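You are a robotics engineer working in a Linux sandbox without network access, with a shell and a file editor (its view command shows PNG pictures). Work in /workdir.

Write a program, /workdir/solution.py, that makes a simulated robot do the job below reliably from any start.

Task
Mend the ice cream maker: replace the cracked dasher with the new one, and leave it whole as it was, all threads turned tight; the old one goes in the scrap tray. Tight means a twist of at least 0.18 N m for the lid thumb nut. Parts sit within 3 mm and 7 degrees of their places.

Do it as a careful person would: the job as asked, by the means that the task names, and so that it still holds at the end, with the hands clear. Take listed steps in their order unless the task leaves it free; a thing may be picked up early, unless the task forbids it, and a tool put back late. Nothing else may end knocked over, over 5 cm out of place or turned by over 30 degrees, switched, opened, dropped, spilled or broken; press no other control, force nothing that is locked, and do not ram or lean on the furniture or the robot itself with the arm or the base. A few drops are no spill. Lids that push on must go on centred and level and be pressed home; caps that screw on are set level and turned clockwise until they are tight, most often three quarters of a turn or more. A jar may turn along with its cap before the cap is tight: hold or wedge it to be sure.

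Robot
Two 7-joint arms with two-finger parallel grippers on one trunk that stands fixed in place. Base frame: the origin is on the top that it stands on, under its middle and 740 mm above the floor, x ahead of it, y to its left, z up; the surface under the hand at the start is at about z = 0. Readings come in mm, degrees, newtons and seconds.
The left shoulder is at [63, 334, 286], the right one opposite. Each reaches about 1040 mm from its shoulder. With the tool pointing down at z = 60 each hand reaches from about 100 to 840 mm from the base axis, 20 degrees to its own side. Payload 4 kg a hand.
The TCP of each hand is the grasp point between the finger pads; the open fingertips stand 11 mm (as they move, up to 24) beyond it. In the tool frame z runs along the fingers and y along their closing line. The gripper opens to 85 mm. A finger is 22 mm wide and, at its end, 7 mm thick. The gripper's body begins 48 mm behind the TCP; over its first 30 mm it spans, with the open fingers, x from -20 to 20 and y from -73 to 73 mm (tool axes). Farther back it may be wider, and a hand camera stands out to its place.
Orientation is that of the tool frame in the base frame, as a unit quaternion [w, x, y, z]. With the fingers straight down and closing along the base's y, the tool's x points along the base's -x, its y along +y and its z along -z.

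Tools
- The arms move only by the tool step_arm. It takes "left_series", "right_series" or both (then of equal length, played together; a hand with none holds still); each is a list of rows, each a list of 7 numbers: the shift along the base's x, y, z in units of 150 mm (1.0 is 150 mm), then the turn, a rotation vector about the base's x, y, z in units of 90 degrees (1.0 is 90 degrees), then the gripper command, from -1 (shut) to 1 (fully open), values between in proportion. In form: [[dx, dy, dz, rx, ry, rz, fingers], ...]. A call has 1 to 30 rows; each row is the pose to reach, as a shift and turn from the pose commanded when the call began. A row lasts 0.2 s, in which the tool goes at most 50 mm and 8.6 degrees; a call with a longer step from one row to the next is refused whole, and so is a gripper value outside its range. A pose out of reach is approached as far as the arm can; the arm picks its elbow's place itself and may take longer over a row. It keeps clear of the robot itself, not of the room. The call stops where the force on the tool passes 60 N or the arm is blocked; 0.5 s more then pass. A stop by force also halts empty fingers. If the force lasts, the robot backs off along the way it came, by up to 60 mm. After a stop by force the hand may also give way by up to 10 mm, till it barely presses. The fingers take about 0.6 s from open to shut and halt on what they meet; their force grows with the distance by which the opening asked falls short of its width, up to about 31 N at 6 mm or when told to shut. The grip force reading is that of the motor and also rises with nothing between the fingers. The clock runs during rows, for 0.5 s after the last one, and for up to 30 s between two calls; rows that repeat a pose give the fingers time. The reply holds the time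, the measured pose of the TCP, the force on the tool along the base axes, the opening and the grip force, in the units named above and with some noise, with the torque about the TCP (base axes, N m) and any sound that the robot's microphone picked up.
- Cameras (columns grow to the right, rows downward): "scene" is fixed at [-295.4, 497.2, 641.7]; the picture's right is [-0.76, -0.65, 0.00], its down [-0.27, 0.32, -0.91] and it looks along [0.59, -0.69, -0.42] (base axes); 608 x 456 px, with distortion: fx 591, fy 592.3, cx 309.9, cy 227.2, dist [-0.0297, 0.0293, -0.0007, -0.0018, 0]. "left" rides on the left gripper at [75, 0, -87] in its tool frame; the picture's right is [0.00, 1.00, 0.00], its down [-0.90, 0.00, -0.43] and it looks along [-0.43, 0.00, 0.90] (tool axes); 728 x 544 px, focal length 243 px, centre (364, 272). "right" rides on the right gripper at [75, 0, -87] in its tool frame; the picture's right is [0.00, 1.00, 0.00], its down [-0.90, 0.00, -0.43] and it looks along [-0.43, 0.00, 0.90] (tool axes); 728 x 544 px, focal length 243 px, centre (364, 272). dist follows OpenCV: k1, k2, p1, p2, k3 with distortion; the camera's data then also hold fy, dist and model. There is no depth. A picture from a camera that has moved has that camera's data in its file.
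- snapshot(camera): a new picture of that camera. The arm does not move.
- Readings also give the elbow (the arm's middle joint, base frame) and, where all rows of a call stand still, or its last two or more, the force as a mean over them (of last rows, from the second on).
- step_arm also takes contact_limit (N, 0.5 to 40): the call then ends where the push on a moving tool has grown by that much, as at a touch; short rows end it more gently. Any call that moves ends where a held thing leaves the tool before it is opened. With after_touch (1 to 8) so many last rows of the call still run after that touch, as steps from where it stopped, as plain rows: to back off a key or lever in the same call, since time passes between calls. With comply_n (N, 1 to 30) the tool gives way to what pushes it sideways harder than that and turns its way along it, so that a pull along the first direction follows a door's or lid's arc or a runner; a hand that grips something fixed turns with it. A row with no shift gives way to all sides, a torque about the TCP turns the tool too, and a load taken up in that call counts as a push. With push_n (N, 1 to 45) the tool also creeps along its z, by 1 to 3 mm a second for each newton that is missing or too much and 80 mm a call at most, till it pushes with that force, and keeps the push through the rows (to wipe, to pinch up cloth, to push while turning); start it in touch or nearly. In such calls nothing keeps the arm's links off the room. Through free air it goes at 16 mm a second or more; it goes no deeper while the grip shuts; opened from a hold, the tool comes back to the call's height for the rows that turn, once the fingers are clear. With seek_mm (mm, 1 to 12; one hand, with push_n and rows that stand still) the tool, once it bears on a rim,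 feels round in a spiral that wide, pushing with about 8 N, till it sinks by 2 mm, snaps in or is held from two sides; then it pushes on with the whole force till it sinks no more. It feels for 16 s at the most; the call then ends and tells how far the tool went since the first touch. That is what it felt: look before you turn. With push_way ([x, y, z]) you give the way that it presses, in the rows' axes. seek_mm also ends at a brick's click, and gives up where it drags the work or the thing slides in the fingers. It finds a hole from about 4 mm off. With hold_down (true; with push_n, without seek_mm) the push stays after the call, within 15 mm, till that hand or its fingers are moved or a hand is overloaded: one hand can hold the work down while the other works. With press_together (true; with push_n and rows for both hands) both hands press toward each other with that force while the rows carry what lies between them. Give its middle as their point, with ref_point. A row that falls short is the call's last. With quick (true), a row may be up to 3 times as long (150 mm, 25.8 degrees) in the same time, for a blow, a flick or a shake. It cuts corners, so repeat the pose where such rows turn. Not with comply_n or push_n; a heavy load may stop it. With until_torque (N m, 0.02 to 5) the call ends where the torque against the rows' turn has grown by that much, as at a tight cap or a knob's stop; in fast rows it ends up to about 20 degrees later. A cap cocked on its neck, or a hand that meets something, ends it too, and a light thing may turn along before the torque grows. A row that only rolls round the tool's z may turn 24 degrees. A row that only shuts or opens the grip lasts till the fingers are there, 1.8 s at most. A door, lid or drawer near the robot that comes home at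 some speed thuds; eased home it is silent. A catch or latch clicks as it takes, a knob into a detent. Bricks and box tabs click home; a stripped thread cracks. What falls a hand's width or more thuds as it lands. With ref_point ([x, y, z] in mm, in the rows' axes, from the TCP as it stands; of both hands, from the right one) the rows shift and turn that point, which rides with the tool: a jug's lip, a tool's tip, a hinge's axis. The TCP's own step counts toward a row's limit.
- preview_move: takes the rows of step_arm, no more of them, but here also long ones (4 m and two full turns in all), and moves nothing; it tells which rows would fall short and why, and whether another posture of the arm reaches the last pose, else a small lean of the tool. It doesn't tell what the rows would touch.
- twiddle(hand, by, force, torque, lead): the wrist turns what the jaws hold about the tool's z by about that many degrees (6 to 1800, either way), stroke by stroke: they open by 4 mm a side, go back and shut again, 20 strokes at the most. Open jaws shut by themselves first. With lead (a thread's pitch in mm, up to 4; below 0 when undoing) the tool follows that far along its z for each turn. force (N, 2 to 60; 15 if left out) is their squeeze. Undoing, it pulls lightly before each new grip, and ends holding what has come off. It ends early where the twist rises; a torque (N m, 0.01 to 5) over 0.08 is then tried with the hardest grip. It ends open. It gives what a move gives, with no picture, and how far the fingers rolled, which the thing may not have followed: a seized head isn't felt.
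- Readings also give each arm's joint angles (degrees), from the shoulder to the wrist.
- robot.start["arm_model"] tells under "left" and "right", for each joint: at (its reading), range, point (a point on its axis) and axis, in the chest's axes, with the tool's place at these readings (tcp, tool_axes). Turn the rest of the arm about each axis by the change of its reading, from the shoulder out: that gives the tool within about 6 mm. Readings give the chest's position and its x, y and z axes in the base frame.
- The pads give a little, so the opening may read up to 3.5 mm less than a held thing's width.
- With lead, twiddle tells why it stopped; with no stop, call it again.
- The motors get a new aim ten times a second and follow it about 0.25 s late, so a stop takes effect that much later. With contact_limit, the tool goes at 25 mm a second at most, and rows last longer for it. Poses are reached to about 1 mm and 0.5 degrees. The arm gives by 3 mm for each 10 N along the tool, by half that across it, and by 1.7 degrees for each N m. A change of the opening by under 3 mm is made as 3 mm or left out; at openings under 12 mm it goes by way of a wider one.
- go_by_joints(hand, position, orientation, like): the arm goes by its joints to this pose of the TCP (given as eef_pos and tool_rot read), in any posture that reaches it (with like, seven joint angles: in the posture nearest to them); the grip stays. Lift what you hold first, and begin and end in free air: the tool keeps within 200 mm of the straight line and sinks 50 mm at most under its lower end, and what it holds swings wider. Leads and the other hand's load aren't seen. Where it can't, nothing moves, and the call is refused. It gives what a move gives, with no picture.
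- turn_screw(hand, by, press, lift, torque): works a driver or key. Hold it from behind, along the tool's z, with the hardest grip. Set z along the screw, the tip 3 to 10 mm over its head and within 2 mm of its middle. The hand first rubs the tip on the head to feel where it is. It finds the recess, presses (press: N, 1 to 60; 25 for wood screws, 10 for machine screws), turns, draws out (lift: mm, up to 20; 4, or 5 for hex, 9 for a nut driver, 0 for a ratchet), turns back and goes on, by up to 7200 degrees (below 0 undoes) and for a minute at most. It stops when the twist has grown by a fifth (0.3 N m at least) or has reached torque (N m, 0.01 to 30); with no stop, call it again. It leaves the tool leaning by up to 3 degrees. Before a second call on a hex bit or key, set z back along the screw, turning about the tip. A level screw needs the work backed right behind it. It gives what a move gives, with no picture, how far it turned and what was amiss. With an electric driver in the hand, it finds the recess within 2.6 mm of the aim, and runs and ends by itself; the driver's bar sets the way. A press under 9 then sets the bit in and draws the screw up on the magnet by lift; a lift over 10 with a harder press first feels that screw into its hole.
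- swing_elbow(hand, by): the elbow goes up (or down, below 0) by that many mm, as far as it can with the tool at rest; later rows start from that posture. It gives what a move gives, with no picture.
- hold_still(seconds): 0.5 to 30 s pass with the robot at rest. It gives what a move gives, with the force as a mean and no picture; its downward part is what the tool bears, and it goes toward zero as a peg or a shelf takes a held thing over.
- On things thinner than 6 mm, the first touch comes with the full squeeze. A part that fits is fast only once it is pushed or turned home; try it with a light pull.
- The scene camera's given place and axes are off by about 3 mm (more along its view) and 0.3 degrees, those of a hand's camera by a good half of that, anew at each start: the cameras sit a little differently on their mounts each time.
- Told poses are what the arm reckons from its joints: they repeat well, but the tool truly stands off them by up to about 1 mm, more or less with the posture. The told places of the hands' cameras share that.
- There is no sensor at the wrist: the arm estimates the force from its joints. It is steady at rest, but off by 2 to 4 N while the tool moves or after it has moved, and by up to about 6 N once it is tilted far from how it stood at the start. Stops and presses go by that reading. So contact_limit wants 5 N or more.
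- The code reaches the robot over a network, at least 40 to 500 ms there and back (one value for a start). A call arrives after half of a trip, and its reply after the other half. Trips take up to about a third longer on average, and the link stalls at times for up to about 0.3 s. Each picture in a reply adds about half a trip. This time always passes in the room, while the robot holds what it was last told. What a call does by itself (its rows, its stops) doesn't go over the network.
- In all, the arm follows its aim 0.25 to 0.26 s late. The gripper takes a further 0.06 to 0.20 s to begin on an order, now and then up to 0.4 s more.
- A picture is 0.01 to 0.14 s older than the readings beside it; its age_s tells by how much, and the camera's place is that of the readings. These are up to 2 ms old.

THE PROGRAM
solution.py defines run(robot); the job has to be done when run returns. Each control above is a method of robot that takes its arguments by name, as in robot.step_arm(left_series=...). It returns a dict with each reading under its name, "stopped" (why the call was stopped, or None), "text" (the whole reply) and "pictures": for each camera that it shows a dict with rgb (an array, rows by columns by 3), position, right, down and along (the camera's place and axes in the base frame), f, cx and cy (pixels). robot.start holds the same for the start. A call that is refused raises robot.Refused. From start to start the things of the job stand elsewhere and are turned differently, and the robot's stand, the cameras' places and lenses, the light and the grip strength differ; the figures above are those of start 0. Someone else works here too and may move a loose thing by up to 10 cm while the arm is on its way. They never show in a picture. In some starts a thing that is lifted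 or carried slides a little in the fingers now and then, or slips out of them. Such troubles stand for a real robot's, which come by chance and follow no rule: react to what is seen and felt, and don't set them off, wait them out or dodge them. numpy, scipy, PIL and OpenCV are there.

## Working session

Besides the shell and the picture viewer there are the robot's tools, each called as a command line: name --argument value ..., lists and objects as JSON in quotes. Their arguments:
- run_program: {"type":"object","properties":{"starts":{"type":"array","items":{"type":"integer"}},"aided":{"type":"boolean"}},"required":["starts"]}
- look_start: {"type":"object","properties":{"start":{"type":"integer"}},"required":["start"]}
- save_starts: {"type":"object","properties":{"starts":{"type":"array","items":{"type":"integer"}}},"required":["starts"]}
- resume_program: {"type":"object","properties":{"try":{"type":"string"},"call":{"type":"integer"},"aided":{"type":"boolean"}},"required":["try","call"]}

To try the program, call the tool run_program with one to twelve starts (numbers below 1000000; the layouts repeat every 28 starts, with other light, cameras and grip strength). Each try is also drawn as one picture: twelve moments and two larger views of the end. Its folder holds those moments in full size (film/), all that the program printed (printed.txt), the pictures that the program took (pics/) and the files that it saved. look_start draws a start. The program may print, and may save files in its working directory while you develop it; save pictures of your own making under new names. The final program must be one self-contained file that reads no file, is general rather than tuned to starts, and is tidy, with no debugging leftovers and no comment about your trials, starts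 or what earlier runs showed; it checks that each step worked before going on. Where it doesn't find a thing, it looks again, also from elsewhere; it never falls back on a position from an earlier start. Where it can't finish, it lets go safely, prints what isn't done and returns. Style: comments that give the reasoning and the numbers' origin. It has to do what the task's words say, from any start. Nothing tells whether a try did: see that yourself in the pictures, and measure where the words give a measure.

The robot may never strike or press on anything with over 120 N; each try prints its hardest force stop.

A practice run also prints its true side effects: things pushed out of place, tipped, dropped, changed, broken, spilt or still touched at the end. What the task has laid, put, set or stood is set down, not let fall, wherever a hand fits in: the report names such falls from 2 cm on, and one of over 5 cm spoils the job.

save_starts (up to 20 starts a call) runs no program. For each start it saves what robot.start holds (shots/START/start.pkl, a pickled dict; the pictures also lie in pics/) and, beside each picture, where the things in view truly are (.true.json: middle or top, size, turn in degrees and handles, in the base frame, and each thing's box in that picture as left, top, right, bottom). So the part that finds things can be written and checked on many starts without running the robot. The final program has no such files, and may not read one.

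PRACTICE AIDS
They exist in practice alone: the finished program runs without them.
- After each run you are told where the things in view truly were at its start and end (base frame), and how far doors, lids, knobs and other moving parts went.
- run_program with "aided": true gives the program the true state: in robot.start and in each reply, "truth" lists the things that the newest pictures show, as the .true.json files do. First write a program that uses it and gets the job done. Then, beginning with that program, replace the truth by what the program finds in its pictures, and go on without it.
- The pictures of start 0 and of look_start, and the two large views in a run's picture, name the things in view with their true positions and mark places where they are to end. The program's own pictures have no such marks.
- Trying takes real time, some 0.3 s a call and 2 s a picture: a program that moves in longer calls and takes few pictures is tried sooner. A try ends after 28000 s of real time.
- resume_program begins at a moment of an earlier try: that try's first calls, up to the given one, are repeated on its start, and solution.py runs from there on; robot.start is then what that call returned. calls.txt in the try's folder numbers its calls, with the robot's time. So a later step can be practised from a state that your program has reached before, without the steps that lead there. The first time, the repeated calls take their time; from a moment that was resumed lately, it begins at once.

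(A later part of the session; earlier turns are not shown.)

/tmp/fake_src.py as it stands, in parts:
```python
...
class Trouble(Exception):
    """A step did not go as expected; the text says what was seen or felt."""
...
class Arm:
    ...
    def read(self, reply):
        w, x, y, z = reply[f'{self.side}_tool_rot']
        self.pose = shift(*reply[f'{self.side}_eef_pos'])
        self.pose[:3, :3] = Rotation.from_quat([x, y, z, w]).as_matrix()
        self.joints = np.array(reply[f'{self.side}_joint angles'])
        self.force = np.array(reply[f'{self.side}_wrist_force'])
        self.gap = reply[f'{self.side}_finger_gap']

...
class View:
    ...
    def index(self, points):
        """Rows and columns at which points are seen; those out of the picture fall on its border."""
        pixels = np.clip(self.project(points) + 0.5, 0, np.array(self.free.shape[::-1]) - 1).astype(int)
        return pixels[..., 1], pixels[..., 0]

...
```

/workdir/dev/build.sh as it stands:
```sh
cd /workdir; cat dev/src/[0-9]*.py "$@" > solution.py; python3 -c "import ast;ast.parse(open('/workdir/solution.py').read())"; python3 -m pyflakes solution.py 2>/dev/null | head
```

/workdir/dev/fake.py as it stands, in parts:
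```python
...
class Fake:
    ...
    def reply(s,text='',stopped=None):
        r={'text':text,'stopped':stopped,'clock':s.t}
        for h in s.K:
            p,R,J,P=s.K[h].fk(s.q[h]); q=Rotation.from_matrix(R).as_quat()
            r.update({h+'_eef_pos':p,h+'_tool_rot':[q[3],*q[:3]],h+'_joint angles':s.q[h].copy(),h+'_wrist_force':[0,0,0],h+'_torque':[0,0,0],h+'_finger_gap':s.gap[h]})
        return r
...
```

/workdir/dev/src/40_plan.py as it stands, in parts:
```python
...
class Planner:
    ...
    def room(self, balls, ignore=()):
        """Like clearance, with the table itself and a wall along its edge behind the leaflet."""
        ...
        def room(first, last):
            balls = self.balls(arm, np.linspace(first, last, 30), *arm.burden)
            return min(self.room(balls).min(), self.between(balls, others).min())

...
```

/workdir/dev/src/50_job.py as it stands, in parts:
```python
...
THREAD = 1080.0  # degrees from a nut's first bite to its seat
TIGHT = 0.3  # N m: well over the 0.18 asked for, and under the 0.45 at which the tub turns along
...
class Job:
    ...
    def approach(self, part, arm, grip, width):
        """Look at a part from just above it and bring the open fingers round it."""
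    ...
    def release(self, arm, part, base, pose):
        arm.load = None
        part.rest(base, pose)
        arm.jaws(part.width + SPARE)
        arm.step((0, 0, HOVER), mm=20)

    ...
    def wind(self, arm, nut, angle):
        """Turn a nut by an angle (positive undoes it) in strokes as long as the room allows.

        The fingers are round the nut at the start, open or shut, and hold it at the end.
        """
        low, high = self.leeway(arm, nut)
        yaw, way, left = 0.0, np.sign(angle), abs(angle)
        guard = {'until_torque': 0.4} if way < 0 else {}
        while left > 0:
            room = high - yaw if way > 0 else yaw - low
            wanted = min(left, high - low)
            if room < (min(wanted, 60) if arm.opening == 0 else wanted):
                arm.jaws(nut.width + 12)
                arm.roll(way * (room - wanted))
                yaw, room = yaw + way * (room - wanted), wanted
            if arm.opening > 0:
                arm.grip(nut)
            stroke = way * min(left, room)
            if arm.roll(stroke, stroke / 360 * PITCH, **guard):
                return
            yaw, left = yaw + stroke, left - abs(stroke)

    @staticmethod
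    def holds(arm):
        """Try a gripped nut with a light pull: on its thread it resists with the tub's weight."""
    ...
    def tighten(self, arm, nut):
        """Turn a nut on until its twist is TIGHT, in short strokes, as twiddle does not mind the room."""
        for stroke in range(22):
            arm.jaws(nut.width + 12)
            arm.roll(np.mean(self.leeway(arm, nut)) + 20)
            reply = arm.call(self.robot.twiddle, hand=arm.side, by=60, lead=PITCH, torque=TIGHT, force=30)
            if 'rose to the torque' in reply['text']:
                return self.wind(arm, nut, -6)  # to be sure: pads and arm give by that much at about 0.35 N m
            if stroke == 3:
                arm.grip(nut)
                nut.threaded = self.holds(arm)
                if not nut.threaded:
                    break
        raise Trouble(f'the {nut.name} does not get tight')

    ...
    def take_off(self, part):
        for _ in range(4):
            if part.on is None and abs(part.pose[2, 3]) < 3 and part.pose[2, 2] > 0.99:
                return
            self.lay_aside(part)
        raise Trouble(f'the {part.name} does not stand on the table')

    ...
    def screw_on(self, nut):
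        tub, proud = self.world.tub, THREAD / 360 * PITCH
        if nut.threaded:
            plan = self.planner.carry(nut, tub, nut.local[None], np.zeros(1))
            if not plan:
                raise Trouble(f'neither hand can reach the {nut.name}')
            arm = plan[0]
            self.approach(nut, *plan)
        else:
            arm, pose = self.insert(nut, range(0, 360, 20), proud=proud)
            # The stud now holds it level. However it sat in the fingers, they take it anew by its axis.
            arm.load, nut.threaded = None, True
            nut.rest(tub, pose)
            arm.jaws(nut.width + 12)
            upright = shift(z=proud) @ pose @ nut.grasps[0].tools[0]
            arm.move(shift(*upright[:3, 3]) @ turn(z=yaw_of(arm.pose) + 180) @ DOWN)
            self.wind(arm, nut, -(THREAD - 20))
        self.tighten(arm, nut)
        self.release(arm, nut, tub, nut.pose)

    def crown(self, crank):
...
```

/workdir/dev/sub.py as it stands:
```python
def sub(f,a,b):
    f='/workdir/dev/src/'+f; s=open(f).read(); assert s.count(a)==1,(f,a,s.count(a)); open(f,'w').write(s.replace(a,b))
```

```bash
cd /workdir/dev; python3 - <<'P'
from sub import sub
sub('50_job.py','''        """Turn a nut by an angle (positive undoes it) in strokes as long as the room allows.

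        The fingers''','''        """Turn a nut by an angle (positive undoes it) in strokes as long as the room allows; gives how far it went.

        The fingers''')
sub('50_job.py','''                return
            yaw, left = yaw + stroke, left - abs(stroke)
''','''                break
            yaw, left = yaw + stroke, left - abs(stroke)
        return abs(angle) - left
''')
sub('50_job.py','''        """Turn a nut on until its twist is TIGHT, in short strokes, as twiddle does not mind the room."""
        for stroke in range(22):
''','''        """Turn a nut on until its twist has reached TIGHT in two strokes running; gives how far it went.

        The strokes are short, as twiddle does not mind the room.
        """
        turned, tight = 0.0, False
        for stroke in range(24):
''')
sub('50_job.py','''            if 'rose to the torque' in reply['text']:
                return self.wind(arm, nut, -6)  # to be sure: pads and arm give by that much at about 0.35 N m
            if stroke == 3:
''','''            turned, was_tight, tight = turned + reply['fingers rolled'], tight, 'rose to the torque' in reply['text']
            if tight and was_tight:
                return turned
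            if stroke == 3:  # it may never have caught the thread
''')
sub('50_job.py','''            arm = plan[0]
            self.approach(nut, *plan)
''','''            arm, turned = plan[0], THREAD
            self.approach(nut, *plan)
''')
sub('50_job.py','''            self.wind(arm, nut, -(THREAD - 20))
        self.tighten(arm, nut)
        self.release(arm, nut, tub, nut.pose)
''','''            turned = self.wind(arm, nut, -(THREAD - 20))
        turned += self.tighten(arm, nut)
        self.release(arm, nut, tub, nut.pose)
        if turned < 360:
            self.take_off(nut)
            raise Trouble(f'the {nut.name} bound long before its seat')
''')
P
cd ..; bash dev/build.sh dev/log.py
```

```text
(no output)
```

run_program --starts '[39]' --aided true

```text
start 39: the program ran to its end; ended at 744 s after 320 calls; force stops 0; side effects: none; picture: runs/032_start39/film.png
truly, at the start (base frame, mm): ice cream tub middle [369.0, -402.0, 68.0], turned -73.0 degrees; new dasher middle [106.0, -487.0, 82.0], turned -106.0 degrees; ice cream lid middle [369.0, -402.0, 134.0], turned -73.0 degrees; ice cream crank middle [376.0, -423.0, 176.0], turned -73.0 degrees; lid thumb nut middle [344.0, -317.0, 132.0], turned -73.0 degrees; lid thumb nut middle [395.0, -486.0, 132.0], turned -73.0 degrees; cracked dasher middle [369.0, -402.0, 94.0], turned -73.0 degrees; scrap top [337.0, -142.0, 4.0], turned 98.0 degrees; ice cream leaflet middle [631.0, -186.0, 133.0], turned -92.0 degrees; scrap tray middle [337.0, -142.0, 15.0], turned 98.0 degrees
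truly, at the end (base frame, mm): ice cream tub middle [369.0, -401.0, 68.0], turned -74.0 degrees; new dasher middle [369.0, -401.0, 94.0], turned -74.0 degrees; ice cream lid middle [370.0, -401.0, 134.0], turned -74.0 degrees; ice cream crank middle [376.0, -423.0, 176.0], turned -74.0 degrees; lid thumb nut middle [345.0, -317.0, 131.0], turned 155.0 degrees; lid thumb nut middle [394.0, -486.0, 131.0], turned -121.0 degrees; cracked dasher middle [325.0, -147.0, 9.0], turned -144.0 degrees; scrap top [335.0, -142.0, 4.0], turned 98.0 degrees; scrap tray middle [335.0, -142.0, 15.0], turned 98.0 degrees; dasher holder middle [106.0, -487.0, 11.0], turned -106.0 degrees; ice cream leaflet middle [631.0, -186.0, 133.0], turned -92.0 degrees
Trying to take off the lid: the lid slipped out of the fingers.
t 743.9
```

```bash
cd /workdir/dev; bash brief.sh 032; python3 nuts.py '032*' | cut -c1-40
```

```text
## 032_start39 ['cpu 119.226052103']
    001 find dasher holder 0.68 [ 104.6 -487.8    0. ]
    001 find dasher holder 0.68 [ 104.6 -487.8    0. ]
    take off the lid call 96  the lid slipped out of the fingers
    013 find lid 0.82 [ 369.9 -401.6  115. ] true-est [ 0.1 -0.4 -0. ] yaw -73/-73.1 tilt 0/0.0
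    016 find lid 0.80 [ 369.5 -401.6  115. ] true-est [ 0.5 -0.4 -0. ] yaw -73/-73.0 tilt 0/0.0
    put on the lid call 179 nudges 1
    screw the second thumb nut tight call 246 nudges 2
    rolled ['60', '11', '1', '37', '21'] set()Traceback (most recent call last):
  File "/workdir/dev/nuts.py", line 16, in <module>
    tz=[float(re.search(r'tz (\S+)',x)[1]) for x in log[i:i+4]]; y=[float(re.findall(r'\[(.*?)\]',x)[1].split()[2]) for x in log[i:i+4]]
              ~~~~~~~~~~~~~~~~~~~~~~~~^^^
TypeError: 'NoneType' object is not subscriptable
```

```bash
cd /workdir/dev; python3 - <<'P'
s=open('nuts.py').read(); s=s[:s.index('    s=[]')]+"    print(d[14:].ljust(12),o)\n"; open('nuts.py','w').write(s)
P
python3 nuts.py '032*'; f=../runs/032_start39/log.txt; awk '/lay the cracked/,/put in the new/' $f | cut -c1-190 | tail -18;  awk '/screw the second/,/put on the crank/' $f | grep -v "wind" | cut -c1-230 | tail -32
```

```text
032_start39  [1109.0, 1105.0]
144 361.7 r swing<swing<swing [509.1 -52.1 253.4] [ -23.5    9.7 -152.9] f [-0.5 -1.3  0.1] tz -0.01 gap 9.9 q [ 17  28   0  86 -28  64  23]
145 364.9 r swing<swing<swing [574.5 154.1 330.3] [-47.9  32.  171.3] f [-0.7 -1.6 -2.9] tz 0.02 gap 9.9 q [ 36  27  -1  93 -68  17  29]
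146 366.9 r swing<swing<swing [576.7 152.3 329. ] [-51.7  30.6 149.8] f [ 0.3 -1.5 -2.3] tz 0.11 gap 9.9 q [ 46  26   0  97 -85  -7  28]
147 368.8 r swing<swing<swing [534.7  96.7 286.5] [-44.   29.2 134.2] f [-0.7 -0.6 -1.6] tz 0.02 gap 9.9 q [  55   25    0  101 -106  -30   32]
148 372.0 r swing<swing<swing [ 291.4 -104.9  226.1] [ -0.2  40.9 127.6] f [-0.2  0.4 -1.4] tz -0.08 gap 9.9 q [  72   24   -3  109 -146  -78   36]
149 373.7 r swing<travel<go [ 292.3 -104.5   95.5] [  0.1  41.1 127.6] f [-2.1 -1.3  1. ] tz 0.14 gap 9.9 q [  72   39   -3  115 -141  -60   22]
150 LOOK look021.png right look<bring<set_down
      follow cracked dasher True 0.94 moved [0.2 0.2 0.7] [-0.1 -0.   0.1] true-est [ 0.3 -0.4 -0.2] yaw -142/-142.4 tilt 81/81.3
      follow scrap tray True 0.77 moved [-0.4 -0.8  0. ] [ 0.   0.  -0.3] true-est [ 0.8 -0.7 -0. ] yaw 98/97.1 tilt 0/0.0
151 376.2 r move<set_down<scrap [ 292.7 -106.1   75.2] [ -0.   41.2 127. ] f [-0.8 -1.1  0.3] tz 0.18 gap 9.9 q [  72   42   -2  115 -140  -58   20]
152 378.2 r feel<set_down<scrap [ 292.8 -105.5   43. ] [  0.   41.2 127.1] f [-2.5  0.3  1.1] tz 0.1 gap 9.9 q [  73   47   -2  116 -138  -54   17]
153 379.9 r feel<set_down<scrap [ 292.6 -105.3   33.8] [ -0.3  41.4 126.8] f [-2.  -0.4  3. ] tz 0.19 gap 9.9 q [  73   48   -2  116 -137  -53   15]
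154 381.1 r jaws<release<set_down [ 292.6 -105.4   33.8] [ -0.1  40.8 126.9] f [-1.2 -0.5  0.1] tz 0.1 gap 34.4 q [  73   48   -1  116 -138  -52   16]
155 382.4 r release<set_down<scrap [ 293.  -106.    93.9] [ -0.   40.7 126.9] f [-1.8 -0.2 -2.1] tz -0.01 gap 34.4 q [  72   39   -3  115 -141  -60   22]
156 LOOK look022.png right look<inspect<set_down
      follow scrap tray True 0.80 moved [-1.1 -1.6  1.2] [0.  0.  0.6] true-est [-0.1  0.9 -1.2] yaw 98/97.7 tilt 0/0.0
      follow cracked dasher True 0.89 moved [ 0.2  0.6 -0. ] [-0.   0.  -1.1] true-est [ 0.5  0.3 -1.4] yaw -144/-143.4 tilt 90/89.9
==== put in the new dasher call 156
257 605.1 r swing<travel<go [ 344.9 -314.6  284.3] [ -0.   -0.3 146.3] f [-0.1 -0.8  0. ] tz 0.02 gap 27.6 q [ -5  -1  -7 112   0  69 -36]
258 606.7 r swing<travel<go [ 344.6 -316.5  204.1] [ -0.   -0.3 146.3] f [-1.4  0.2  1.3] tz -0.08 gap 27.6 q [  2   5  -1 122   0  53 -36]
259 LOOK look033.png right look<bring<insert
      follow second thumb nut True 0.79 moved [-0.2  0.1  0.2] [-0. -0. -0.] true-est [0.6 0.3 1.2] yaw -179/-93.7 tilt 0/0.2
      follow tub True 0.87 moved [ 0.1 -0.2  0. ] [0.  0.  0.1] true-est [-0.7 -0.7  0.8] yaw -73/-73.5 tilt 0/0.0
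260 608.2 r move<insert<screw_on [ 345.4 -317.   204.2] [ -0.   -0.3 146.3] f [-2.2 -0.4  0.8] tz 0.04 gap 27.6 q [  2   5  -1 122   0  53 -36]
261 609.0 r move<insert<screw_on [ 344.9 -317.2  168.4] [  0.   -0.1 146.3] f [-1.9 -0.7  0.6] tz 0.0 gap 27.6 q [  2   9  -1 126   0  45 -36]
262 610.7 r feel<insert<screw_on [ 344.4 -317.3  161.9] [ -0.   -0.3 146.3] f [-1.3  0.4  1.4] tz -0.04 gap 27.6 q [  2  10  -1 127   0  43 -36] TOUCH
263 611.8 r feel<insert<screw_on [ 344.7 -317.4  161.9] [ -0.   -0.3 146.3] f [-2.1  1.1  0.1] tz 0.0 gap 27.6 q [  2  10  -1 127   0  43 -36] TOUCH
264 612.6 r insert<screw_on<step2 [ 344.9 -316.6  166. ] [ -0.   -0.3 146.3] f [-1.   1.2 -2.2] tz -0.07 gap 27.6 q [  2   9  -1 127   0  44 -36]
265 LOOK look034.png right look<insert<screw_on
      follow second thumb nut True 0.83 moved [-0.1  0.   0. ] [-0.1 -0.1 -0. ] true-est [0.4 0.4 0.3] yaw -179/-93.7 tilt 0/0.1
266 613.9 r move<insert<screw_on [ 344.7 -316.7  166.9] [ -0.   -0.3 146.3] f [-0.7  1.6 -1.5] tz -0.04 gap 27.6 q [  2   9  -1 127   0  44 -36]
267 615.4 r feel<insert<screw_on [ 344.6 -317.2  161.9] [ -0.   -0.3 146.3] f [-1.9  0.5  0.2] tz -0.16 gap 27.6 q [  2  10  -1 127   0  43 -36] TOUCH
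268 616.5 r feel<insert<screw_on [ 344.7 -317.5  161.6] [ -0.   -0.3 146.3] f [-0.9  0.  -0.3] tz -0.05 gap 27.6 q [  2  10   0 127   0  43 -36] TOUCH
269 617.3 r insert<screw_on<step2 [ 345.4 -316.5  165.8] [ -0.   -0.3 146.3] f [-1.  -0.1 -1.8] tz -0.01 gap 27.6 q [  2   9  -1 127   0  44 -36]
270 LOOK look035.png right look<insert<screw_on
      follow second thumb nut True 0.83 moved [ 0.6 -0.4  0.2] [-1.6 -2.7 -5.3] true-est [-0.3  0.4  0.3] yaw -179/-99.1 tilt 0/3.1
271 618.6 r move<insert<screw_on [ 345.3 -318.3  166.7] [ -0.2  -3.3 151.9] f [-1.8 -0.2 -0.4] tz 0.1 gap 27.6 q [ -1  11  -1 124  -2  48 -27]
272 620.1 r feel<insert<screw_on [ 345.9 -318.   161.3] [ -0.2  -3.3 151.9] f [-1.   0.4  1.2] tz 0.12 gap 27.6 q [ -1  12  -1 125  -2  46 -27] TOUCH
273 622.2 r feel<insert<screw_on [ 345.4 -318.1  152.2] [ -0.1  -3.2 151.9] f [-1.4  0.1  1.8] tz 0.03 gap 27.6 q [ -1  13  -1 126  -2  44 -27] TOUCH
274 623.5 r jaws<screw_on<step2 [ 345.3 -318.1  152.2] [ -0.1  -3.2 151.9] f [-1.4  0.   1.3] tz 0.05 gap 40.3 q [ -1  13  -1 126  -2  44 -27]
275 624.3 r move<screw_on<step2 [ 345.  -316.5  151.9] [  0.2   0.1 151.8] f [-1.7 -0.7  0. ] tz 0.03 gap 40.3 q [  2  11  -1 128   1  41 -32]
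292 674.1 r jaws<tighten<screw_on [ 344.6 -316.8  149.1] [ 0.   0.2 22.5] f [-1.9 -0.5 -1.1] tz -0.02 gap 40.3 q [  52   17   61  130  -22   44 -134]
293 677.5 r roll<tighten<screw_on [ 345.  -317.2  149.7] [   0.1    0.1 -157. ] f [-0.2  0.4  0.5] tz 0.03 gap 40.3 q [-19  13 -25 128   8  41  11]
294 692.0 r tighten<screw_on<step2 [ 344.4 -316.9  149.3] [   0.     0.  -168.7] f [0.3 0.8 1.5] tz 0.04 gap 41.9 q [-16  12 -21 128   7  40   1] fingers rolled: 37.0 strokes: 2 stopped: the twist at the wrist rose to the torque a
295 692.9 r jaws<tighten<screw_on [ 344.4 -316.9  149.3] [   0.     0.  -168.7] f [0.3 0.8 1.5] tz 0.04 gap 41.9 q [-16  12 -21 128   7  40   1]
296 693.7 r roll<tighten<screw_on [ 344.4 -317.1  149.4] [   0.1   -0.  -157.4] f [-1.3 -0.6  0.7] tz 0.06 gap 41.9 q [-17  13 -23 128   8  41  11]
297 706.9 r tighten<screw_on<step2 [ 344.8 -317.   149.1] [  0.1   0.  165.2] f [-1.4  1.6  0.8] tz 0.0 gap 41.2 q [-10  12 -15 128   5  40 -23] fingers rolled: 21.0 strokes: 2 stopped: the twist at the wrist rose to the torque as
298 708.2 r jaws<release<screw_on [ 344.8 -317.   149.1] [  0.1   0.  165.2] f [-1.4  1.5  0.7] tz -0.01 gap 52.1 q [-10  12 -15 128   5  40 -23]
299 709.6 r release<screw_on<step2 [ 344.2 -317.   208.8] [  0.1   0.1 165.2] f [-0.9  0.4 -0.7] tz 0.03 gap 52.1 q [-12   5 -15 122   2  54 -19]
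==== put on the crank call 299
```

run_program --starts '[57,59,60,62,63,64,65,66,68,70,71,73]' --aided true

```text
start 57: the program ran to its end; ended at 695 s after 286 calls; force stops 0; side effects: none; picture: runs/033_start57/film.png
truly, at the start (base frame, mm): ice cream tub middle [292.0, -105.0, 68.0], turned -21.0 degrees; new dasher middle [306.0, -304.0, 82.0], turned -76.0 degrees; ice cream lid middle [292.0, -105.0, 134.0], turned -21.0 degrees; ice cream crank middle [313.0, -113.0, 176.0], turned -21.0 degrees; lid thumb nut middle [210.0, -73.0, 132.0], turned -21.0 degrees; lid thumb nut middle [374.0, -136.0, 132.0], turned -21.0 degrees; cracked dasher middle [292.0, -105.0, 94.0], turned -21.0 degrees; scrap top [550.0, 187.0, 4.0], turned -52.0 degrees; scrap tray middle [550.0, 187.0, 15.0], turned -52.0 degrees; ice cream leaflet middle [572.0, -176.0, 133.0], turned -99.0 degrees; dasher holder middle [306.0, -304.0, 11.0], turned -76.0 degrees
truly, at the end (base frame, mm): ice cream tub middle [292.0, -105.0, 68.0], turned -21.0 degrees; new dasher middle [292.0, -105.0, 94.0], turned 159.0 degrees; ice cream lid middle [291.0, -105.0, 134.0], turned -21.0 degrees; ice cream crank middle [312.0, -115.0, 176.0], turned -21.0 degrees; lid thumb nut middle [209.0, -73.0, 132.0], turned -67.0 degrees; lid thumb nut middle [374.0, -136.0, 132.0], turned -78.0 degrees; cracked dasher middle [550.0, 188.0, 9.0], turned -141.0 degrees; scrap top [550.0, 187.0, 4.0], turned -52.0 degrees; dasher holder middle [306.0, -304.0, 11.0], turned -76.0 degrees; ice cream leaflet middle [572.0, -176.0, 133.0], turned -99.0 degrees
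t 695.4

start 59: the program ran to its end; ended at 662 s after 286 calls; force stops 0; side effects: none; picture: runs/033_start59/film.png
truly, at the start (base frame, mm): ice cream tub middle [330.0, -184.0, 68.0], turned -105.0 degrees; new dasher middle [193.0, -469.0, 82.0], turned -104.0 degrees; ice cream lid middle [330.0, -184.0, 134.0], turned -105.0 degrees; ice cream crank middle [324.0, -206.0, 176.0], turned -105.0 degrees; lid thumb nut middle [353.0, -99.0, 132.0], turned -105.0 degrees; lid thumb nut middle [307.0, -269.0, 132.0], turned -105.0 degrees; cracked dasher middle [330.0, -184.0, 94.0], turned -105.0 degrees; scrap top [319.0, 99.0, 4.0], turned -99.0 degrees; ice cream leaflet middle [623.0, -120.0, 133.0], turned -92.0 degrees; scrap tray middle [319.0, 99.0, 15.0], turned -99.0 degrees; dasher holder middle [193.0, -469.0, 11.0], turned -104.0 degrees
truly, at the end (base frame, mm): ice cream tub middle [330.0, -183.0, 68.0], turned -105.0 degrees; new dasher middle [330.0, -183.0, 94.0], turned -105.0 degrees; ice cream lid middle [331.0, -183.0, 134.0], turned -105.0 degrees; ice cream crank middle [324.0, -204.0, 176.0], turned -105.0 degrees; lid thumb nut middle [353.0, -98.0, 131.0], turned -165.0 degrees; lid thumb nut middle [307.0, -268.0, 132.0], turned -174.0 degrees; cracked dasher middle [319.0, 98.0, 9.0], turned -9.0 degrees; scrap top [319.0, 99.0, 4.0], turned -99.0 degrees; ice cream leaflet middle [623.0, -120.0, 133.0], turned -92.0 degrees; scrap tray middle [319.0, 99.0, 15.0], turned -99.0 degrees; dasher holder middle [193.0, -469.0, 11.0], turned -104.0 degrees
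t 661.8

start 60: the program ran to its end; ended at 763 s after 284 calls; force stops 0; side effects: none; picture: runs/033_start60/film.png
truly, at the start (base frame, mm): ice cream tub middle [231.0, -245.0, 68.0], turned -90.0 degrees; new dasher middle [362.0, -325.0, 82.0], turned -87.0 degrees; ice cream lid middle [231.0, -245.0, 134.0], turned -90.0 degrees; ice cream crank middle [231.0, -268.0, 176.0], turned -90.0 degrees; lid thumb nut middle [232.0, -157.0, 132.0], turned -90.0 degrees; lid thumb nut middle [231.0, -333.0, 132.0], turned -90.0 degrees; cracked dasher middle [231.0, -245.0, 94.0], turned -90.0 degrees; scrap top [253.0, 105.0, 4.0], turned -94.0 degrees; ice cream leaflet middle [599.0, -292.0, 133.0], turned -92.0 degrees; dasher holder middle [362.0, -325.0, 11.0], turned -87.0 degrees; scrap tray middle [253.0, 105.0, 15.0], turned -94.0 degrees
truly, at the end (base frame, mm): ice cream tub middle [232.0, -244.0, 68.0], turned -91.0 degrees; new dasher middle [232.0, -244.0, 94.0], turned -90.0 degrees; ice cream lid middle [232.0, -244.0, 134.0], turned -90.0 degrees; ice cream crank middle [233.0, -267.0, 176.0], turned -91.0 degrees; lid thumb nut middle [233.0, -156.0, 132.0], turned 179.0 degrees; lid thumb nut middle [231.0, -332.0, 132.0], turned -161.0 degrees; cracked dasher middle [252.0, 106.0, 9.0], turned -4.0 degrees; scrap top [253.0, 105.0, 4.0], turned -94.0 degrees; dasher holder middle [361.0, -325.0, 11.0], turned -87.0 degrees; ice cream leaflet middle [599.0, -292.0, 133.0], turned -92.0 degrees; scrap tray middle [253.0, 105.0, 15.0], turned -94.0 degrees
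t 762.9

start 62: the program ran to its end; ended at 786 s after 318 calls; force stops 0; side effects: none; picture: runs/033_start62/film.png
truly, at the start (base frame, mm): ice cream tub middle [263.0, -194.0, 68.0], turned -127.0 degrees; new dasher middle [242.0, -398.0, 82.0], turned -115.0 degrees; ice cream lid middle [263.0, -194.0, 134.0], turned -127.0 degrees; ice cream crank middle [249.0, -212.0, 176.0], turned -127.0 degrees; lid thumb nut middle [315.0, -123.0, 132.0], turned -127.0 degrees; lid thumb nut middle [210.0, -264.0, 132.0], turned -127.0 degrees; cracked dasher middle [263.0, -194.0, 94.0], turned -127.0 degrees; scrap top [291.0, 178.0, 4.0], turned -65.0 degrees; ice cream leaflet middle [538.0, -245.0, 133.0], turned -101.0 degrees; dasher holder middle [242.0, -398.0, 11.0], turned -115.0 degrees; scrap tray middle [291.0, 178.0, 15.0], turned -65.0 degrees
truly, at the end (base frame, mm): ice cream tub middle [263.0, -193.0, 68.0], turned -127.0 degrees; new dasher middle [262.0, -193.0, 94.0], turned -127.0 degrees; ice cream lid middle [263.0, -192.0, 134.0], turned -127.0 degrees; ice cream crank middle [249.0, -210.0, 176.0], turned -127.0 degrees; lid thumb nut middle [315.0, -122.0, 131.0], turned 154.0 degrees; lid thumb nut middle [210.0, -264.0, 132.0], turned 132.0 degrees; cracked dasher middle [291.0, 177.0, 9.0], turned 24.0 degrees; ice cream leaflet middle [538.0, -245.0, 133.0], turned -101.0 degrees; dasher holder middle [242.0, -398.0, 11.0], turned -115.0 degrees; scrap tray middle [291.0, 178.0, 15.0], turned -65.0 degrees
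Trying to put on the crank: the crank is not where it was.
t 785.9

start 63: the program ran to its end; ended at 733 s after 287 calls; force stops 0; side effects: none; picture: runs/033_start63/film.png
truly, at the start (base frame, mm): ice cream tub middle [409.0, 186.0, 68.0], turned -174.0 degrees; new dasher middle [278.0, 35.0, 82.0], turned -177.0 degrees; ice cream lid middle [409.0, 186.0, 134.0], turned -174.0 degrees; ice cream crank middle [386.0, 184.0, 176.0], turned -174.0 degrees; lid thumb nut middle [497.0, 195.0, 132.0], turned -174.0 degrees; lid thumb nut middle [321.0, 177.0, 132.0], turned -174.0 degrees; cracked dasher middle [409.0, 186.0, 94.0], turned -174.0 degrees; scrap top [531.0, -22.0, 4.0], turned -162.0 degrees; dasher holder middle [278.0, 35.0, 11.0], turned -177.0 degrees; scrap tray middle [531.0, -22.0, 15.0], turned -162.0 degrees; ice cream leaflet middle [550.0, -277.0, 133.0], turned 171.0 degrees
truly, at the end (base frame, mm): ice cream tub middle [409.0, 186.0, 68.0], turned -174.0 degrees; new dasher middle [409.0, 185.0, 94.0], turned -174.0 degrees; ice cream lid middle [410.0, 185.0, 134.0], turned -174.0 degrees; ice cream crank middle [387.0, 182.0, 176.0], turned -174.0 degrees; lid thumb nut middle [497.0, 195.0, 131.0], turned 142.0 degrees; lid thumb nut middle [322.0, 177.0, 132.0], turned 88.0 degrees; cracked dasher middle [529.0, -23.0, 9.0], turned -71.0 degrees; scrap top [531.0, -22.0, 4.0], turned -162.0 degrees; dasher holder middle [277.0, 36.0, 11.0], turned -177.0 degrees; scrap tray middle [531.0, -22.0, 15.0], turned -162.0 degrees; ice cream leaflet middle [550.0, -277.0, 133.0], turned 171.0 degrees
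t 732.5

start 64: the program ran to its end; ended at 853 s after 358 calls; force stops 0; side effects: none; picture: runs/033_start64/film.png
truly, at the start (base frame, mm): ice cream tub middle [405.0, -223.0, 68.0], turned -92.0 degrees; new dasher middle [302.0, -470.0, 82.0], turned -62.0 degrees; ice cream lid middle [405.0, -223.0, 134.0], turned -92.0 degrees; ice cream crank middle [405.0, -246.0, 176.0], turned -92.0 degrees; lid thumb nut middle [408.0, -135.0, 132.0], turned -92.0 degrees; lid thumb nut middle [402.0, -311.0, 132.0], turned -92.0 degrees; cracked dasher middle [405.0, -223.0, 94.0], turned -92.0 degrees; scrap top [344.0, 12.0, 4.0], turned -92.0 degrees; ice cream leaflet middle [629.0, -208.0, 133.0], turned -86.0 degrees; dasher holder middle [302.0, -470.0, 11.0], turned -62.0 degrees; scrap tray middle [344.0, 12.0, 15.0], turned -92.0 degrees
truly, at the end (base frame, mm): ice cream tub middle [406.0, -223.0, 68.0], turned -92.0 degrees; new dasher middle [406.0, -222.0, 94.0], turned -92.0 degrees; ice cream lid middle [407.0, -222.0, 134.0], turned -92.0 degrees; ice cream crank middle [405.0, -244.0, 176.0], turned -92.0 degrees; lid thumb nut middle [409.0, -135.0, 132.0], turned -164.0 degrees; lid thumb nut middle [402.0, -311.0, 131.0], turned 115.0 degrees; cracked dasher middle [344.0, 14.0, 9.0], turned -2.0 degrees; scrap top [344.0, 12.0, 4.0], turned -92.0 degrees; ice cream leaflet middle [629.0, -208.0, 133.0], turned -86.0 degrees; scrap tray middle [344.0, 12.0, 15.0], turned -92.0 degrees; dasher holder middle [302.0, -470.0, 11.0], turned -62.0 degrees
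Trying to take off the first thumb nut: the first thumb nut did not come to rest at the height expected.
Trying to put on the crank: the crank slipped out of the fingers.
Trying to put on the crank: the crank cannot be brought to its place as it is held.
t 852.5

start 65: the program ran to its end; ended at 724 s after 312 calls; force stops 0; side effects: none; picture: runs/033_start65/film.png
truly, at the start (base frame, mm): ice cream tub middle [308.0, -78.0, 68.0], turned -113.0 degrees; new dasher middle [196.0, -417.0, 82.0], turned -110.0 degrees; ice cream lid middle [308.0, -78.0, 134.0], turned -113.0 degrees; ice cream crank middle [299.0, -99.0, 176.0], turned -113.0 degrees; lid thumb nut middle [342.0, 3.0, 132.0], turned -113.0 degrees; lid thumb nut middle [274.0, -160.0, 132.0], turned -113.0 degrees; cracked dasher middle [308.0, -78.0, 94.0], turned -113.0 degrees; scrap top [404.0, 193.0, 4.0], turned -107.0 degrees; scrap tray middle [404.0, 193.0, 15.0], turned -107.0 degrees; ice cream leaflet middle [576.0, -170.0, 133.0], turned -102.0 degrees
truly, at the end (base frame, mm): ice cream tub middle [308.0, -79.0, 68.0], turned -113.0 degrees; new dasher middle [309.0, -78.0, 94.0], turned -113.0 degrees; ice cream lid middle [309.0, -78.0, 134.0], turned -113.0 degrees; ice cream crank middle [301.0, -99.0, 176.0], turned -113.0 degrees; lid thumb nut middle [343.0, 3.0, 132.0], turned 160.0 degrees; lid thumb nut middle [274.0, -160.0, 132.0], turned -169.0 degrees; cracked dasher middle [403.0, 193.0, 9.0], turned -18.0 degrees; scrap top [404.0, 193.0, 4.0], turned -107.0 degrees; ice cream leaflet middle [576.0, -170.0, 133.0], turned -102.0 degrees; scrap tray middle [404.0, 193.0, 15.0], turned -107.0 degrees; dasher holder middle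 [196.0, -417.0, 11.0], turned -110.0 degrees
Trying to put on the lid: the lid slipped out of the fingers.
t 724.2

start 66: the program ran to its end; ended at 895 s after 329 calls; force stops 0; side effects: none; picture: runs/033_start66/film.png
truly, at the start (base frame, mm): ice cream tub middle [439.0, -168.0, 68.0], turned -98.0 degrees; new dasher middle [451.0, -497.0, 82.0], turned -74.0 degrees; ice cream lid middle [439.0, -168.0, 134.0], turned -98.0 degrees; ice cream crank middle [436.0, -191.0, 176.0], turned -98.0 degrees; lid thumb nut middle [451.0, -81.0, 132.0], turned -98.0 degrees; lid thumb nut middle [427.0, -256.0, 132.0], turned -98.0 degrees; cracked dasher middle [439.0, -168.0, 94.0], turned -98.0 degrees; scrap top [245.0, 71.0, 4.0], turned -66.0 degrees; dasher holder middle [451.0, -497.0, 11.0], turned -74.0 degrees; scrap tray middle [245.0, 71.0, 15.0], turned -66.0 degrees; ice cream leaflet middle [629.0, 43.0, 133.0], turned -43.0 degrees
truly, at the end (base frame, mm): ice cream tub middle [438.0, -168.0, 68.0], turned -97.0 degrees; new dasher middle [438.0, -169.0, 94.0], turned -97.0 degrees; ice cream lid middle [437.0, -169.0, 134.0], turned -97.0 degrees; ice cream crank middle [436.0, -191.0, 176.0], turned -97.0 degrees; lid thumb nut middle [449.0, -81.0, 131.0], turned -126.0 degrees; lid thumb nut middle [428.0, -256.0, 132.0], turned -115.0 degrees; cracked dasher middle [245.0, 69.0, 9.0], turned -156.0 degrees; scrap top [245.0, 71.0, 4.0], turned -66.0 degrees; ice cream leaflet middle [629.0, 43.0, 133.0], turned -43.0 degrees; scrap tray middle [245.0, 71.0, 15.0], turned -66.0 degrees; dasher holder middle [451.0, -497.0, 11.0], turned -74.0 degrees
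Trying to put in the new dasher: the new dasher has moved.
Trying to put in the new dasher: the new dasher has moved.
t 895.0

start 68: the program ran to its end; ended at 799 s after 309 calls; force stops 0; side effects: none; picture: runs/033_start68/film.png
truly, at the start (base frame, mm): ice cream tub middle [283.0, -307.0, 68.0], turned -159.0 degrees; new dasher middle [144.0, -518.0, 82.0], turned -88.0 degrees; ice cream lid middle [283.0, -307.0, 134.0], turned -159.0 degrees; ice cream crank middle [262.0, -315.0, 176.0], turned -159.0 degrees; lid thumb nut middle [365.0, -275.0, 132.0], turned -159.0 degrees; lid thumb nut middle [201.0, -338.0, 132.0], turned -159.0 degrees; cracked dasher middle [283.0, -307.0, 94.0], turned -159.0 degrees; scrap top [278.0, -69.0, 4.0], turned -97.0 degrees; ice cream leaflet middle [588.0, -205.0, 133.0], turned -82.0 degrees; dasher holder middle [144.0, -518.0, 11.0], turned -88.0 degrees; scrap tray middle [278.0, -69.0, 15.0], turned -97.0 degrees
truly, at the end (base frame, mm): ice cream tub middle [283.0, -307.0, 68.0], turned -159.0 degrees; new dasher middle [284.0, -307.0, 94.0], turned -159.0 degrees; ice cream lid middle [283.0, -307.0, 134.0], turned -159.0 degrees; ice cream crank middle [262.0, -315.0, 176.0], turned -159.0 degrees; lid thumb nut middle [365.0, -275.0, 132.0], turned 128.0 degrees; lid thumb nut middle [201.0, -338.0, 132.0], turned 66.0 degrees; cracked dasher middle [278.0, -69.0, 9.0], turned -8.0 degrees; scrap top [278.0, -69.0, 4.0], turned -97.0 degrees; scrap tray middle [278.0, -69.0, 15.0], turned -97.0 degrees; dasher holder middle [144.0, -517.0, 11.0], turned -88.0 degrees; ice cream leaflet middle [588.0, -205.0, 133.0], turned -82.0 degrees
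Trying to take off the lid: the lid slipped out of the fingers.
t 799.1

start 70: the program ran to its end; ended at 750 s after 280 calls; force stops 0; side effects: none; picture: runs/033_start70/film.png
truly, at the start (base frame, mm): ice cream tub middle [365.0, -149.0, 68.0], turned -164.0 degrees; new dasher middle [335.0, -422.0, 82.0], turned -110.0 degrees; ice cream lid middle [365.0, -149.0, 134.0], turned -164.0 degrees; ice cream crank middle [343.0, -155.0, 176.0], turned -164.0 degrees; lid thumb nut middle [450.0, -125.0, 132.0], turned -164.0 degrees; lid thumb nut middle [281.0, -173.0, 132.0], turned -164.0 degrees; cracked dasher middle [365.0, -149.0, 94.0], turned -164.0 degrees; scrap top [410.0, 152.0, 4.0], turned -127.0 degrees; scrap tray middle [410.0, 152.0, 15.0], turned -127.0 degrees; ice cream leaflet middle [617.0, -198.0, 133.0], turned -91.0 degrees; dasher holder middle [335.0, -422.0, 11.0], turned -110.0 degrees
truly, at the end (base frame, mm): ice cream tub middle [363.0, -150.0, 68.0], turned -165.0 degrees; new dasher middle [364.0, -150.0, 94.0], turned 15.0 degrees; ice cream lid middle [363.0, -150.0, 134.0], turned -165.0 degrees; ice cream crank middle [341.0, -156.0, 176.0], turned -165.0 degrees; lid thumb nut middle [448.0, -128.0, 131.0], turned 124.0 degrees; lid thumb nut middle [278.0, -173.0, 132.0], turned 140.0 degrees; cracked dasher middle [409.0, 151.0, 9.0], turned 143.0 degrees; scrap top [410.0, 152.0, 4.0], turned -127.0 degrees; ice cream leaflet middle [617.0, -198.0, 133.0], turned -91.0 degrees; dasher holder middle [335.0, -421.0, 11.0], turned -110.0 degrees; scrap tray middle [410.0, 152.0, 15.0], turned -127.0 degrees
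t 749.7

start 71: the program ran to its end; ended at 775 s after 304 calls; force stops 0; side effects: none; picture: runs/033_start71/film.png
truly, at the start (base frame, mm): ice cream tub middle [246.0, -167.0, 68.0], turned -152.0 degrees; new dasher middle [390.0, -413.0, 82.0], turned -62.0 degrees; ice cream lid middle [246.0, -167.0, 134.0], turned -152.0 degrees; ice cream crank middle [226.0, -177.0, 176.0], turned -152.0 degrees; lid thumb nut middle [323.0, -125.0, 132.0], turned -152.0 degrees; lid thumb nut middle [168.0, -208.0, 132.0], turned -152.0 degrees; cracked dasher middle [246.0, -167.0, 94.0], turned -152.0 degrees; scrap top [521.0, 189.0, 4.0], turned -78.0 degrees; ice cream leaflet middle [633.0, -216.0, 133.0], turned -77.0 degrees; scrap tray middle [521.0, 189.0, 15.0], turned -78.0 degrees; dasher holder middle [390.0, -413.0, 11.0], turned -62.0 degrees
truly, at the end (base frame, mm): ice cream tub middle [246.0, -167.0, 68.0], turned -151.0 degrees; new dasher middle [246.0, -167.0, 94.0], turned 29.0 degrees; ice cream lid middle [247.0, -167.0, 134.0], turned -152.0 degrees; ice cream crank middle [226.0, -178.0, 176.0], turned -151.0 degrees; lid thumb nut middle [323.0, -125.0, 132.0], turned -147.0 degrees; lid thumb nut middle [169.0, -209.0, 132.0], turned -130.0 degrees; cracked dasher middle [521.0, 189.0, 9.0], turned -168.0 degrees; scrap top [521.0, 189.0, 4.0], turned -78.0 degrees; dasher holder middle [390.0, -414.0, 11.0], turned -62.0 degrees; ice cream leaflet middle [633.0, -216.0, 133.0], turned -77.0 degrees
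t 774.9

start 73: the program ran to its end; ended at 736 s after 313 calls; force stops 0; side effects: none; picture: runs/033_start73/film.png
truly, at the start (base frame, mm): ice cream tub middle [312.0, -168.0, 68.0], turned -112.0 degrees; new dasher middle [399.0, -411.0, 82.0], turned -88.0 degrees; ice cream lid middle [312.0, -168.0, 134.0], turned -112.0 degrees; ice cream crank middle [304.0, -189.0, 176.0], turned -112.0 degrees; lid thumb nut middle [345.0, -86.0, 132.0], turned -112.0 degrees; lid thumb nut middle [280.0, -249.0, 132.0], turned -112.0 degrees; cracked dasher middle [312.0, -168.0, 94.0], turned -112.0 degrees; scrap top [495.0, 131.0, 4.0], turned -87.0 degrees; scrap tray middle [495.0, 131.0, 15.0], turned -87.0 degrees; ice cream leaflet middle [590.0, -267.0, 133.0], turned -80.0 degrees; dasher holder middle [399.0, -411.0, 11.0], turned -88.0 degrees
truly, at the end (base frame, mm): ice cream tub middle [313.0, -168.0, 68.0], turned -111.0 degrees; new dasher middle [313.0, -168.0, 94.0], turned -112.0 degrees; ice cream lid middle [313.0, -169.0, 134.0], turned -111.0 degrees; ice cream crank middle [306.0, -190.0, 176.0], turned -112.0 degrees; lid thumb nut middle [345.0, -86.0, 132.0], turned -174.0 degrees; lid thumb nut middle [280.0, -250.0, 131.0], turned -160.0 degrees; cracked dasher middle [495.0, 129.0, 9.0], turned 3.0 degrees; scrap top [495.0, 131.0, 4.0], turned -87.0 degrees; ice cream leaflet middle [590.0, -267.0, 133.0], turned -80.0 degrees; dasher holder middle [399.0, -411.0, 11.0], turned -88.0 degrees; scrap tray middle [495.0, 131.0, 15.0], turned -87.0 degrees
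t 736.2
```

```bash
cd /workdir/dev; bash brief.sh 033 | cut -c1-160; python3 nuts.py '033*'
```

```text
## 033_start57 ['cpu 63.916833826']
    rolled ['21', '2', '21', '1'] set()
## 033_start59 ['cpu 65.69651945000001']
    001 find dasher holder 0.78 [ 191.5 -468.9   -0. ]
    001 find dasher holder 0.78 [ 191.5 -468.9   -0. ]
    rolled ['21', '8', '37', '21'] set()
## 033_start60 ['cpu 86.713373458']
    006 follow first thumb nut True 0.67 moved [-0.1 -0.2 -0.1] [-0.2  0.1  0. ] true-est [0.8 0.1 0.6] yaw -175/-90.1 tilt 1/0.1
    rolled ['38', '1', '21', '1'] set()
## 033_start62 ['cpu 108.256209386']
    027 follow crank False 0.00 moved [0. 0. 0.] [0. 0. 0.] true-est [-38.1  72.5   1.5] yaw -145/-134.9 tilt 0/0.0
    put on the crank call 285  the crank is not where it was
    029 find crank 0.80 [182.6  38.8  -0. ] true-est [1.8 1.  1.5] yaw -145/-145.1 tilt 0/0.0
    032 find crank 0.83 [184.6  39.    0. ] true-est [-0.2  0.7  1.5] yaw -145/-145.3 tilt 0/0.0
    rolled ['31', '1', '41', '60', '1', '1'] set()
## 033_start63 ['cpu 88.809630079']
    001 find scrap tray 0.65 [528.7 -21.9  -0. ]
    001 find scrap tray 0.65 [528.7 -22.    0. ]
    screw the first thumb nut tight call 175 nudges 2
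    rolled ['27', '2', '37', '21'] set()
## 033_start64 ['cpu 124.341210657']
    001 find dasher holder 0.68 [ 302.  -470.5    0. ]
    001 find dasher holder 0.68 [ 302.  -470.5    0. ]
    take off the first thumb nut call 23  the first thumb nut did not come to rest at the height expected
    007 follow first thumb nut True 0.73 moved [ 5.5 -1.5 -2.4] [-2.2 -9.7 -2.3] true-est [-3.9  0.8 -5. ] yaw -150/-47.6 tilt 0/10.0
    screw the first thumb nut tight call 193 nudges 1
    029 follow second thumb nut True 0.66 moved [ 0.  -0.1 -0. ] [-0.1 -0.   0. ] true-est [ 0.2 -0.3  0.4] yaw -141/-92.3 tilt 0/0.3
    screw the second thumb nut tight call 240 nudges 1
    put on the crank call 288  the crank slipped out of the fingers
    033 find crank 0.83 [ 439.3 -409.5    5.4] true-est [-1.3 -0.2  1.1] yaw -180/-179.4 tilt 18/18.0
    036 find crank 0.86 [ 439.  -410.     5.4] true-est [-1.   0.2  1.1] yaw -180/-179.7 tilt 18/18.0
    038 follow crank True 0.68 moved [-0.1  6.2  3.6] [ 7.5  1.4 -0.6] true-est [-0.3 -3.8  0.3] yaw -91/-92.2 tilt 0/7.6
    put on the crank call 288  the crank cannot be brought to its place as it is held
    039 follow crank True 0.84 moved [-5.5  4.8 -6.5] [ 7.4  7.2 -0.6] true-est [ 0.3 -0.6  1.9] yaw 136/134.5 tilt 11/7.6
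    043 follow crank True 0.64 moved [-0.   0.3 -0.3] [0.3 0.  0.1] true-est [-0.5 -0.2  1.6] yaw -91/-91.6 tilt 0/0.4
    rolled ['27', '10', '37', '11'] {'heard: thud stopped (right hand): the held thing left the tool; the commanded pose is now the measured one'}
## 033_start65 ['cpu 112.630026337']
    001 find dasher holder 0.68 [ 197.  -415.9    0. ]
    001 find dasher holder 0.68 [ 196.8 -416.     0. ]
    012 follow lid True 0.94 moved [  0.5   0.2 -18.2] [-0.2 -0.5  0.5] true-est [ 0.1 -0.6 -0.7] yaw -90/-89.4 tilt 0/0.3
    put on the lid call 159  the lid slipped out of the fingers
    023 find lid 0.86 [581.7 359.9   0. ] true-est [ 0.3 -0.9 -0. ] yaw -90/-90.1 tilt 0/0.0
    026 find lid 0.76 [581.8 359.6   0. ] true-est [ 0.2 -0.6 -0. ] yaw -90/-90.1 tilt 0/0.0
    screw the second thumb nut tight call 241 nudges 1
    rolled ['21', '1', '21', '1'] set()
## 033_start66 ['cpu 90.771737318']
    001 find dasher holder 0.69 [ 451.5 -497.7    0. ]
    001 find dasher holder 0.69 [ 451.5 -497.7    0. ]
    019 follow new dasher True 0.62 moved [0.1 0.4 0.3] [15.9 10.3  6.8] true-est [-1.9 18.6  2.1] yaw -98/-92.5 tilt 9/19.0
    put in the new dasher call 133  the new dasher has moved
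    020 follow new dasher True 0.69 moved [-0.3  0.2  0.1] [-12.9   0.3  -0.6] true-est [-1.9  1.6 -0.6] yaw -98/-93.1 tilt 9/11.6
    put in the new dasher call 133  the new dasher has moved
    rolled ['21', '2', '60', '60', '60', '60', '60', '60', '60', '60', '60', '60', '60', '60', '60', '17', '41'] set()
## 033_start68 ['cpu 107.694734751']
    001 find dasher holder 0.38
    001 find dasher holder 0.38
    take off the lid call 109  the lid slipped out of the fingers
    015 find lid 0.87 [ 557.9 -573.4    0. ] true-est [ 1.1 -0.6 -0. ] yaw -135/-135.3 tilt 0/0.0
    018 find lid 0.81 [ 558.7 -573.6    0. ] true-est [ 0.3 -0.4 -0. ] yaw -135/-135.2 tilt 0/0.0
    rolled ['22', '2', '21', '1'] {'heard: thud stopped (right hand): the held thing left the tool; the commanded pose is now the measured one'}
## 033_start70 ['cpu 88.391063261']
    rolled ['37', '1', '51', '22'] set()
## 033_start71 ['cpu 85.701497602']
    rolled ['21', '1', '42', '1'] set()
## 033_start73 ['cpu 88.95252391']
    screw the first thumb nut tight call 175 nudges 1
    screw the second thumb nut tight call 222 nudges 6
    rolled ['21', '1', '22', '1'] set()
033_start57  [1102.0, 1096.0]
033_start59  [1101.0, 1107.0]
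033_start60  [1105.0, 1099.0]
033_start62  [1103.0, 1114.0]
033_start63  [1105.0, 1117.0]
033_start64  [1108.0, 1104.0]
033_start65  [1103.0, 1094.0]
033_start66  [1098.0, 1110.0]
033_start68  [1097.0, 1105.0]
033_start70  [1104.0, 1111.0]
033_start71  [1099.0, 1093.0]
033_start73  [1109.0, 1101.0]
```

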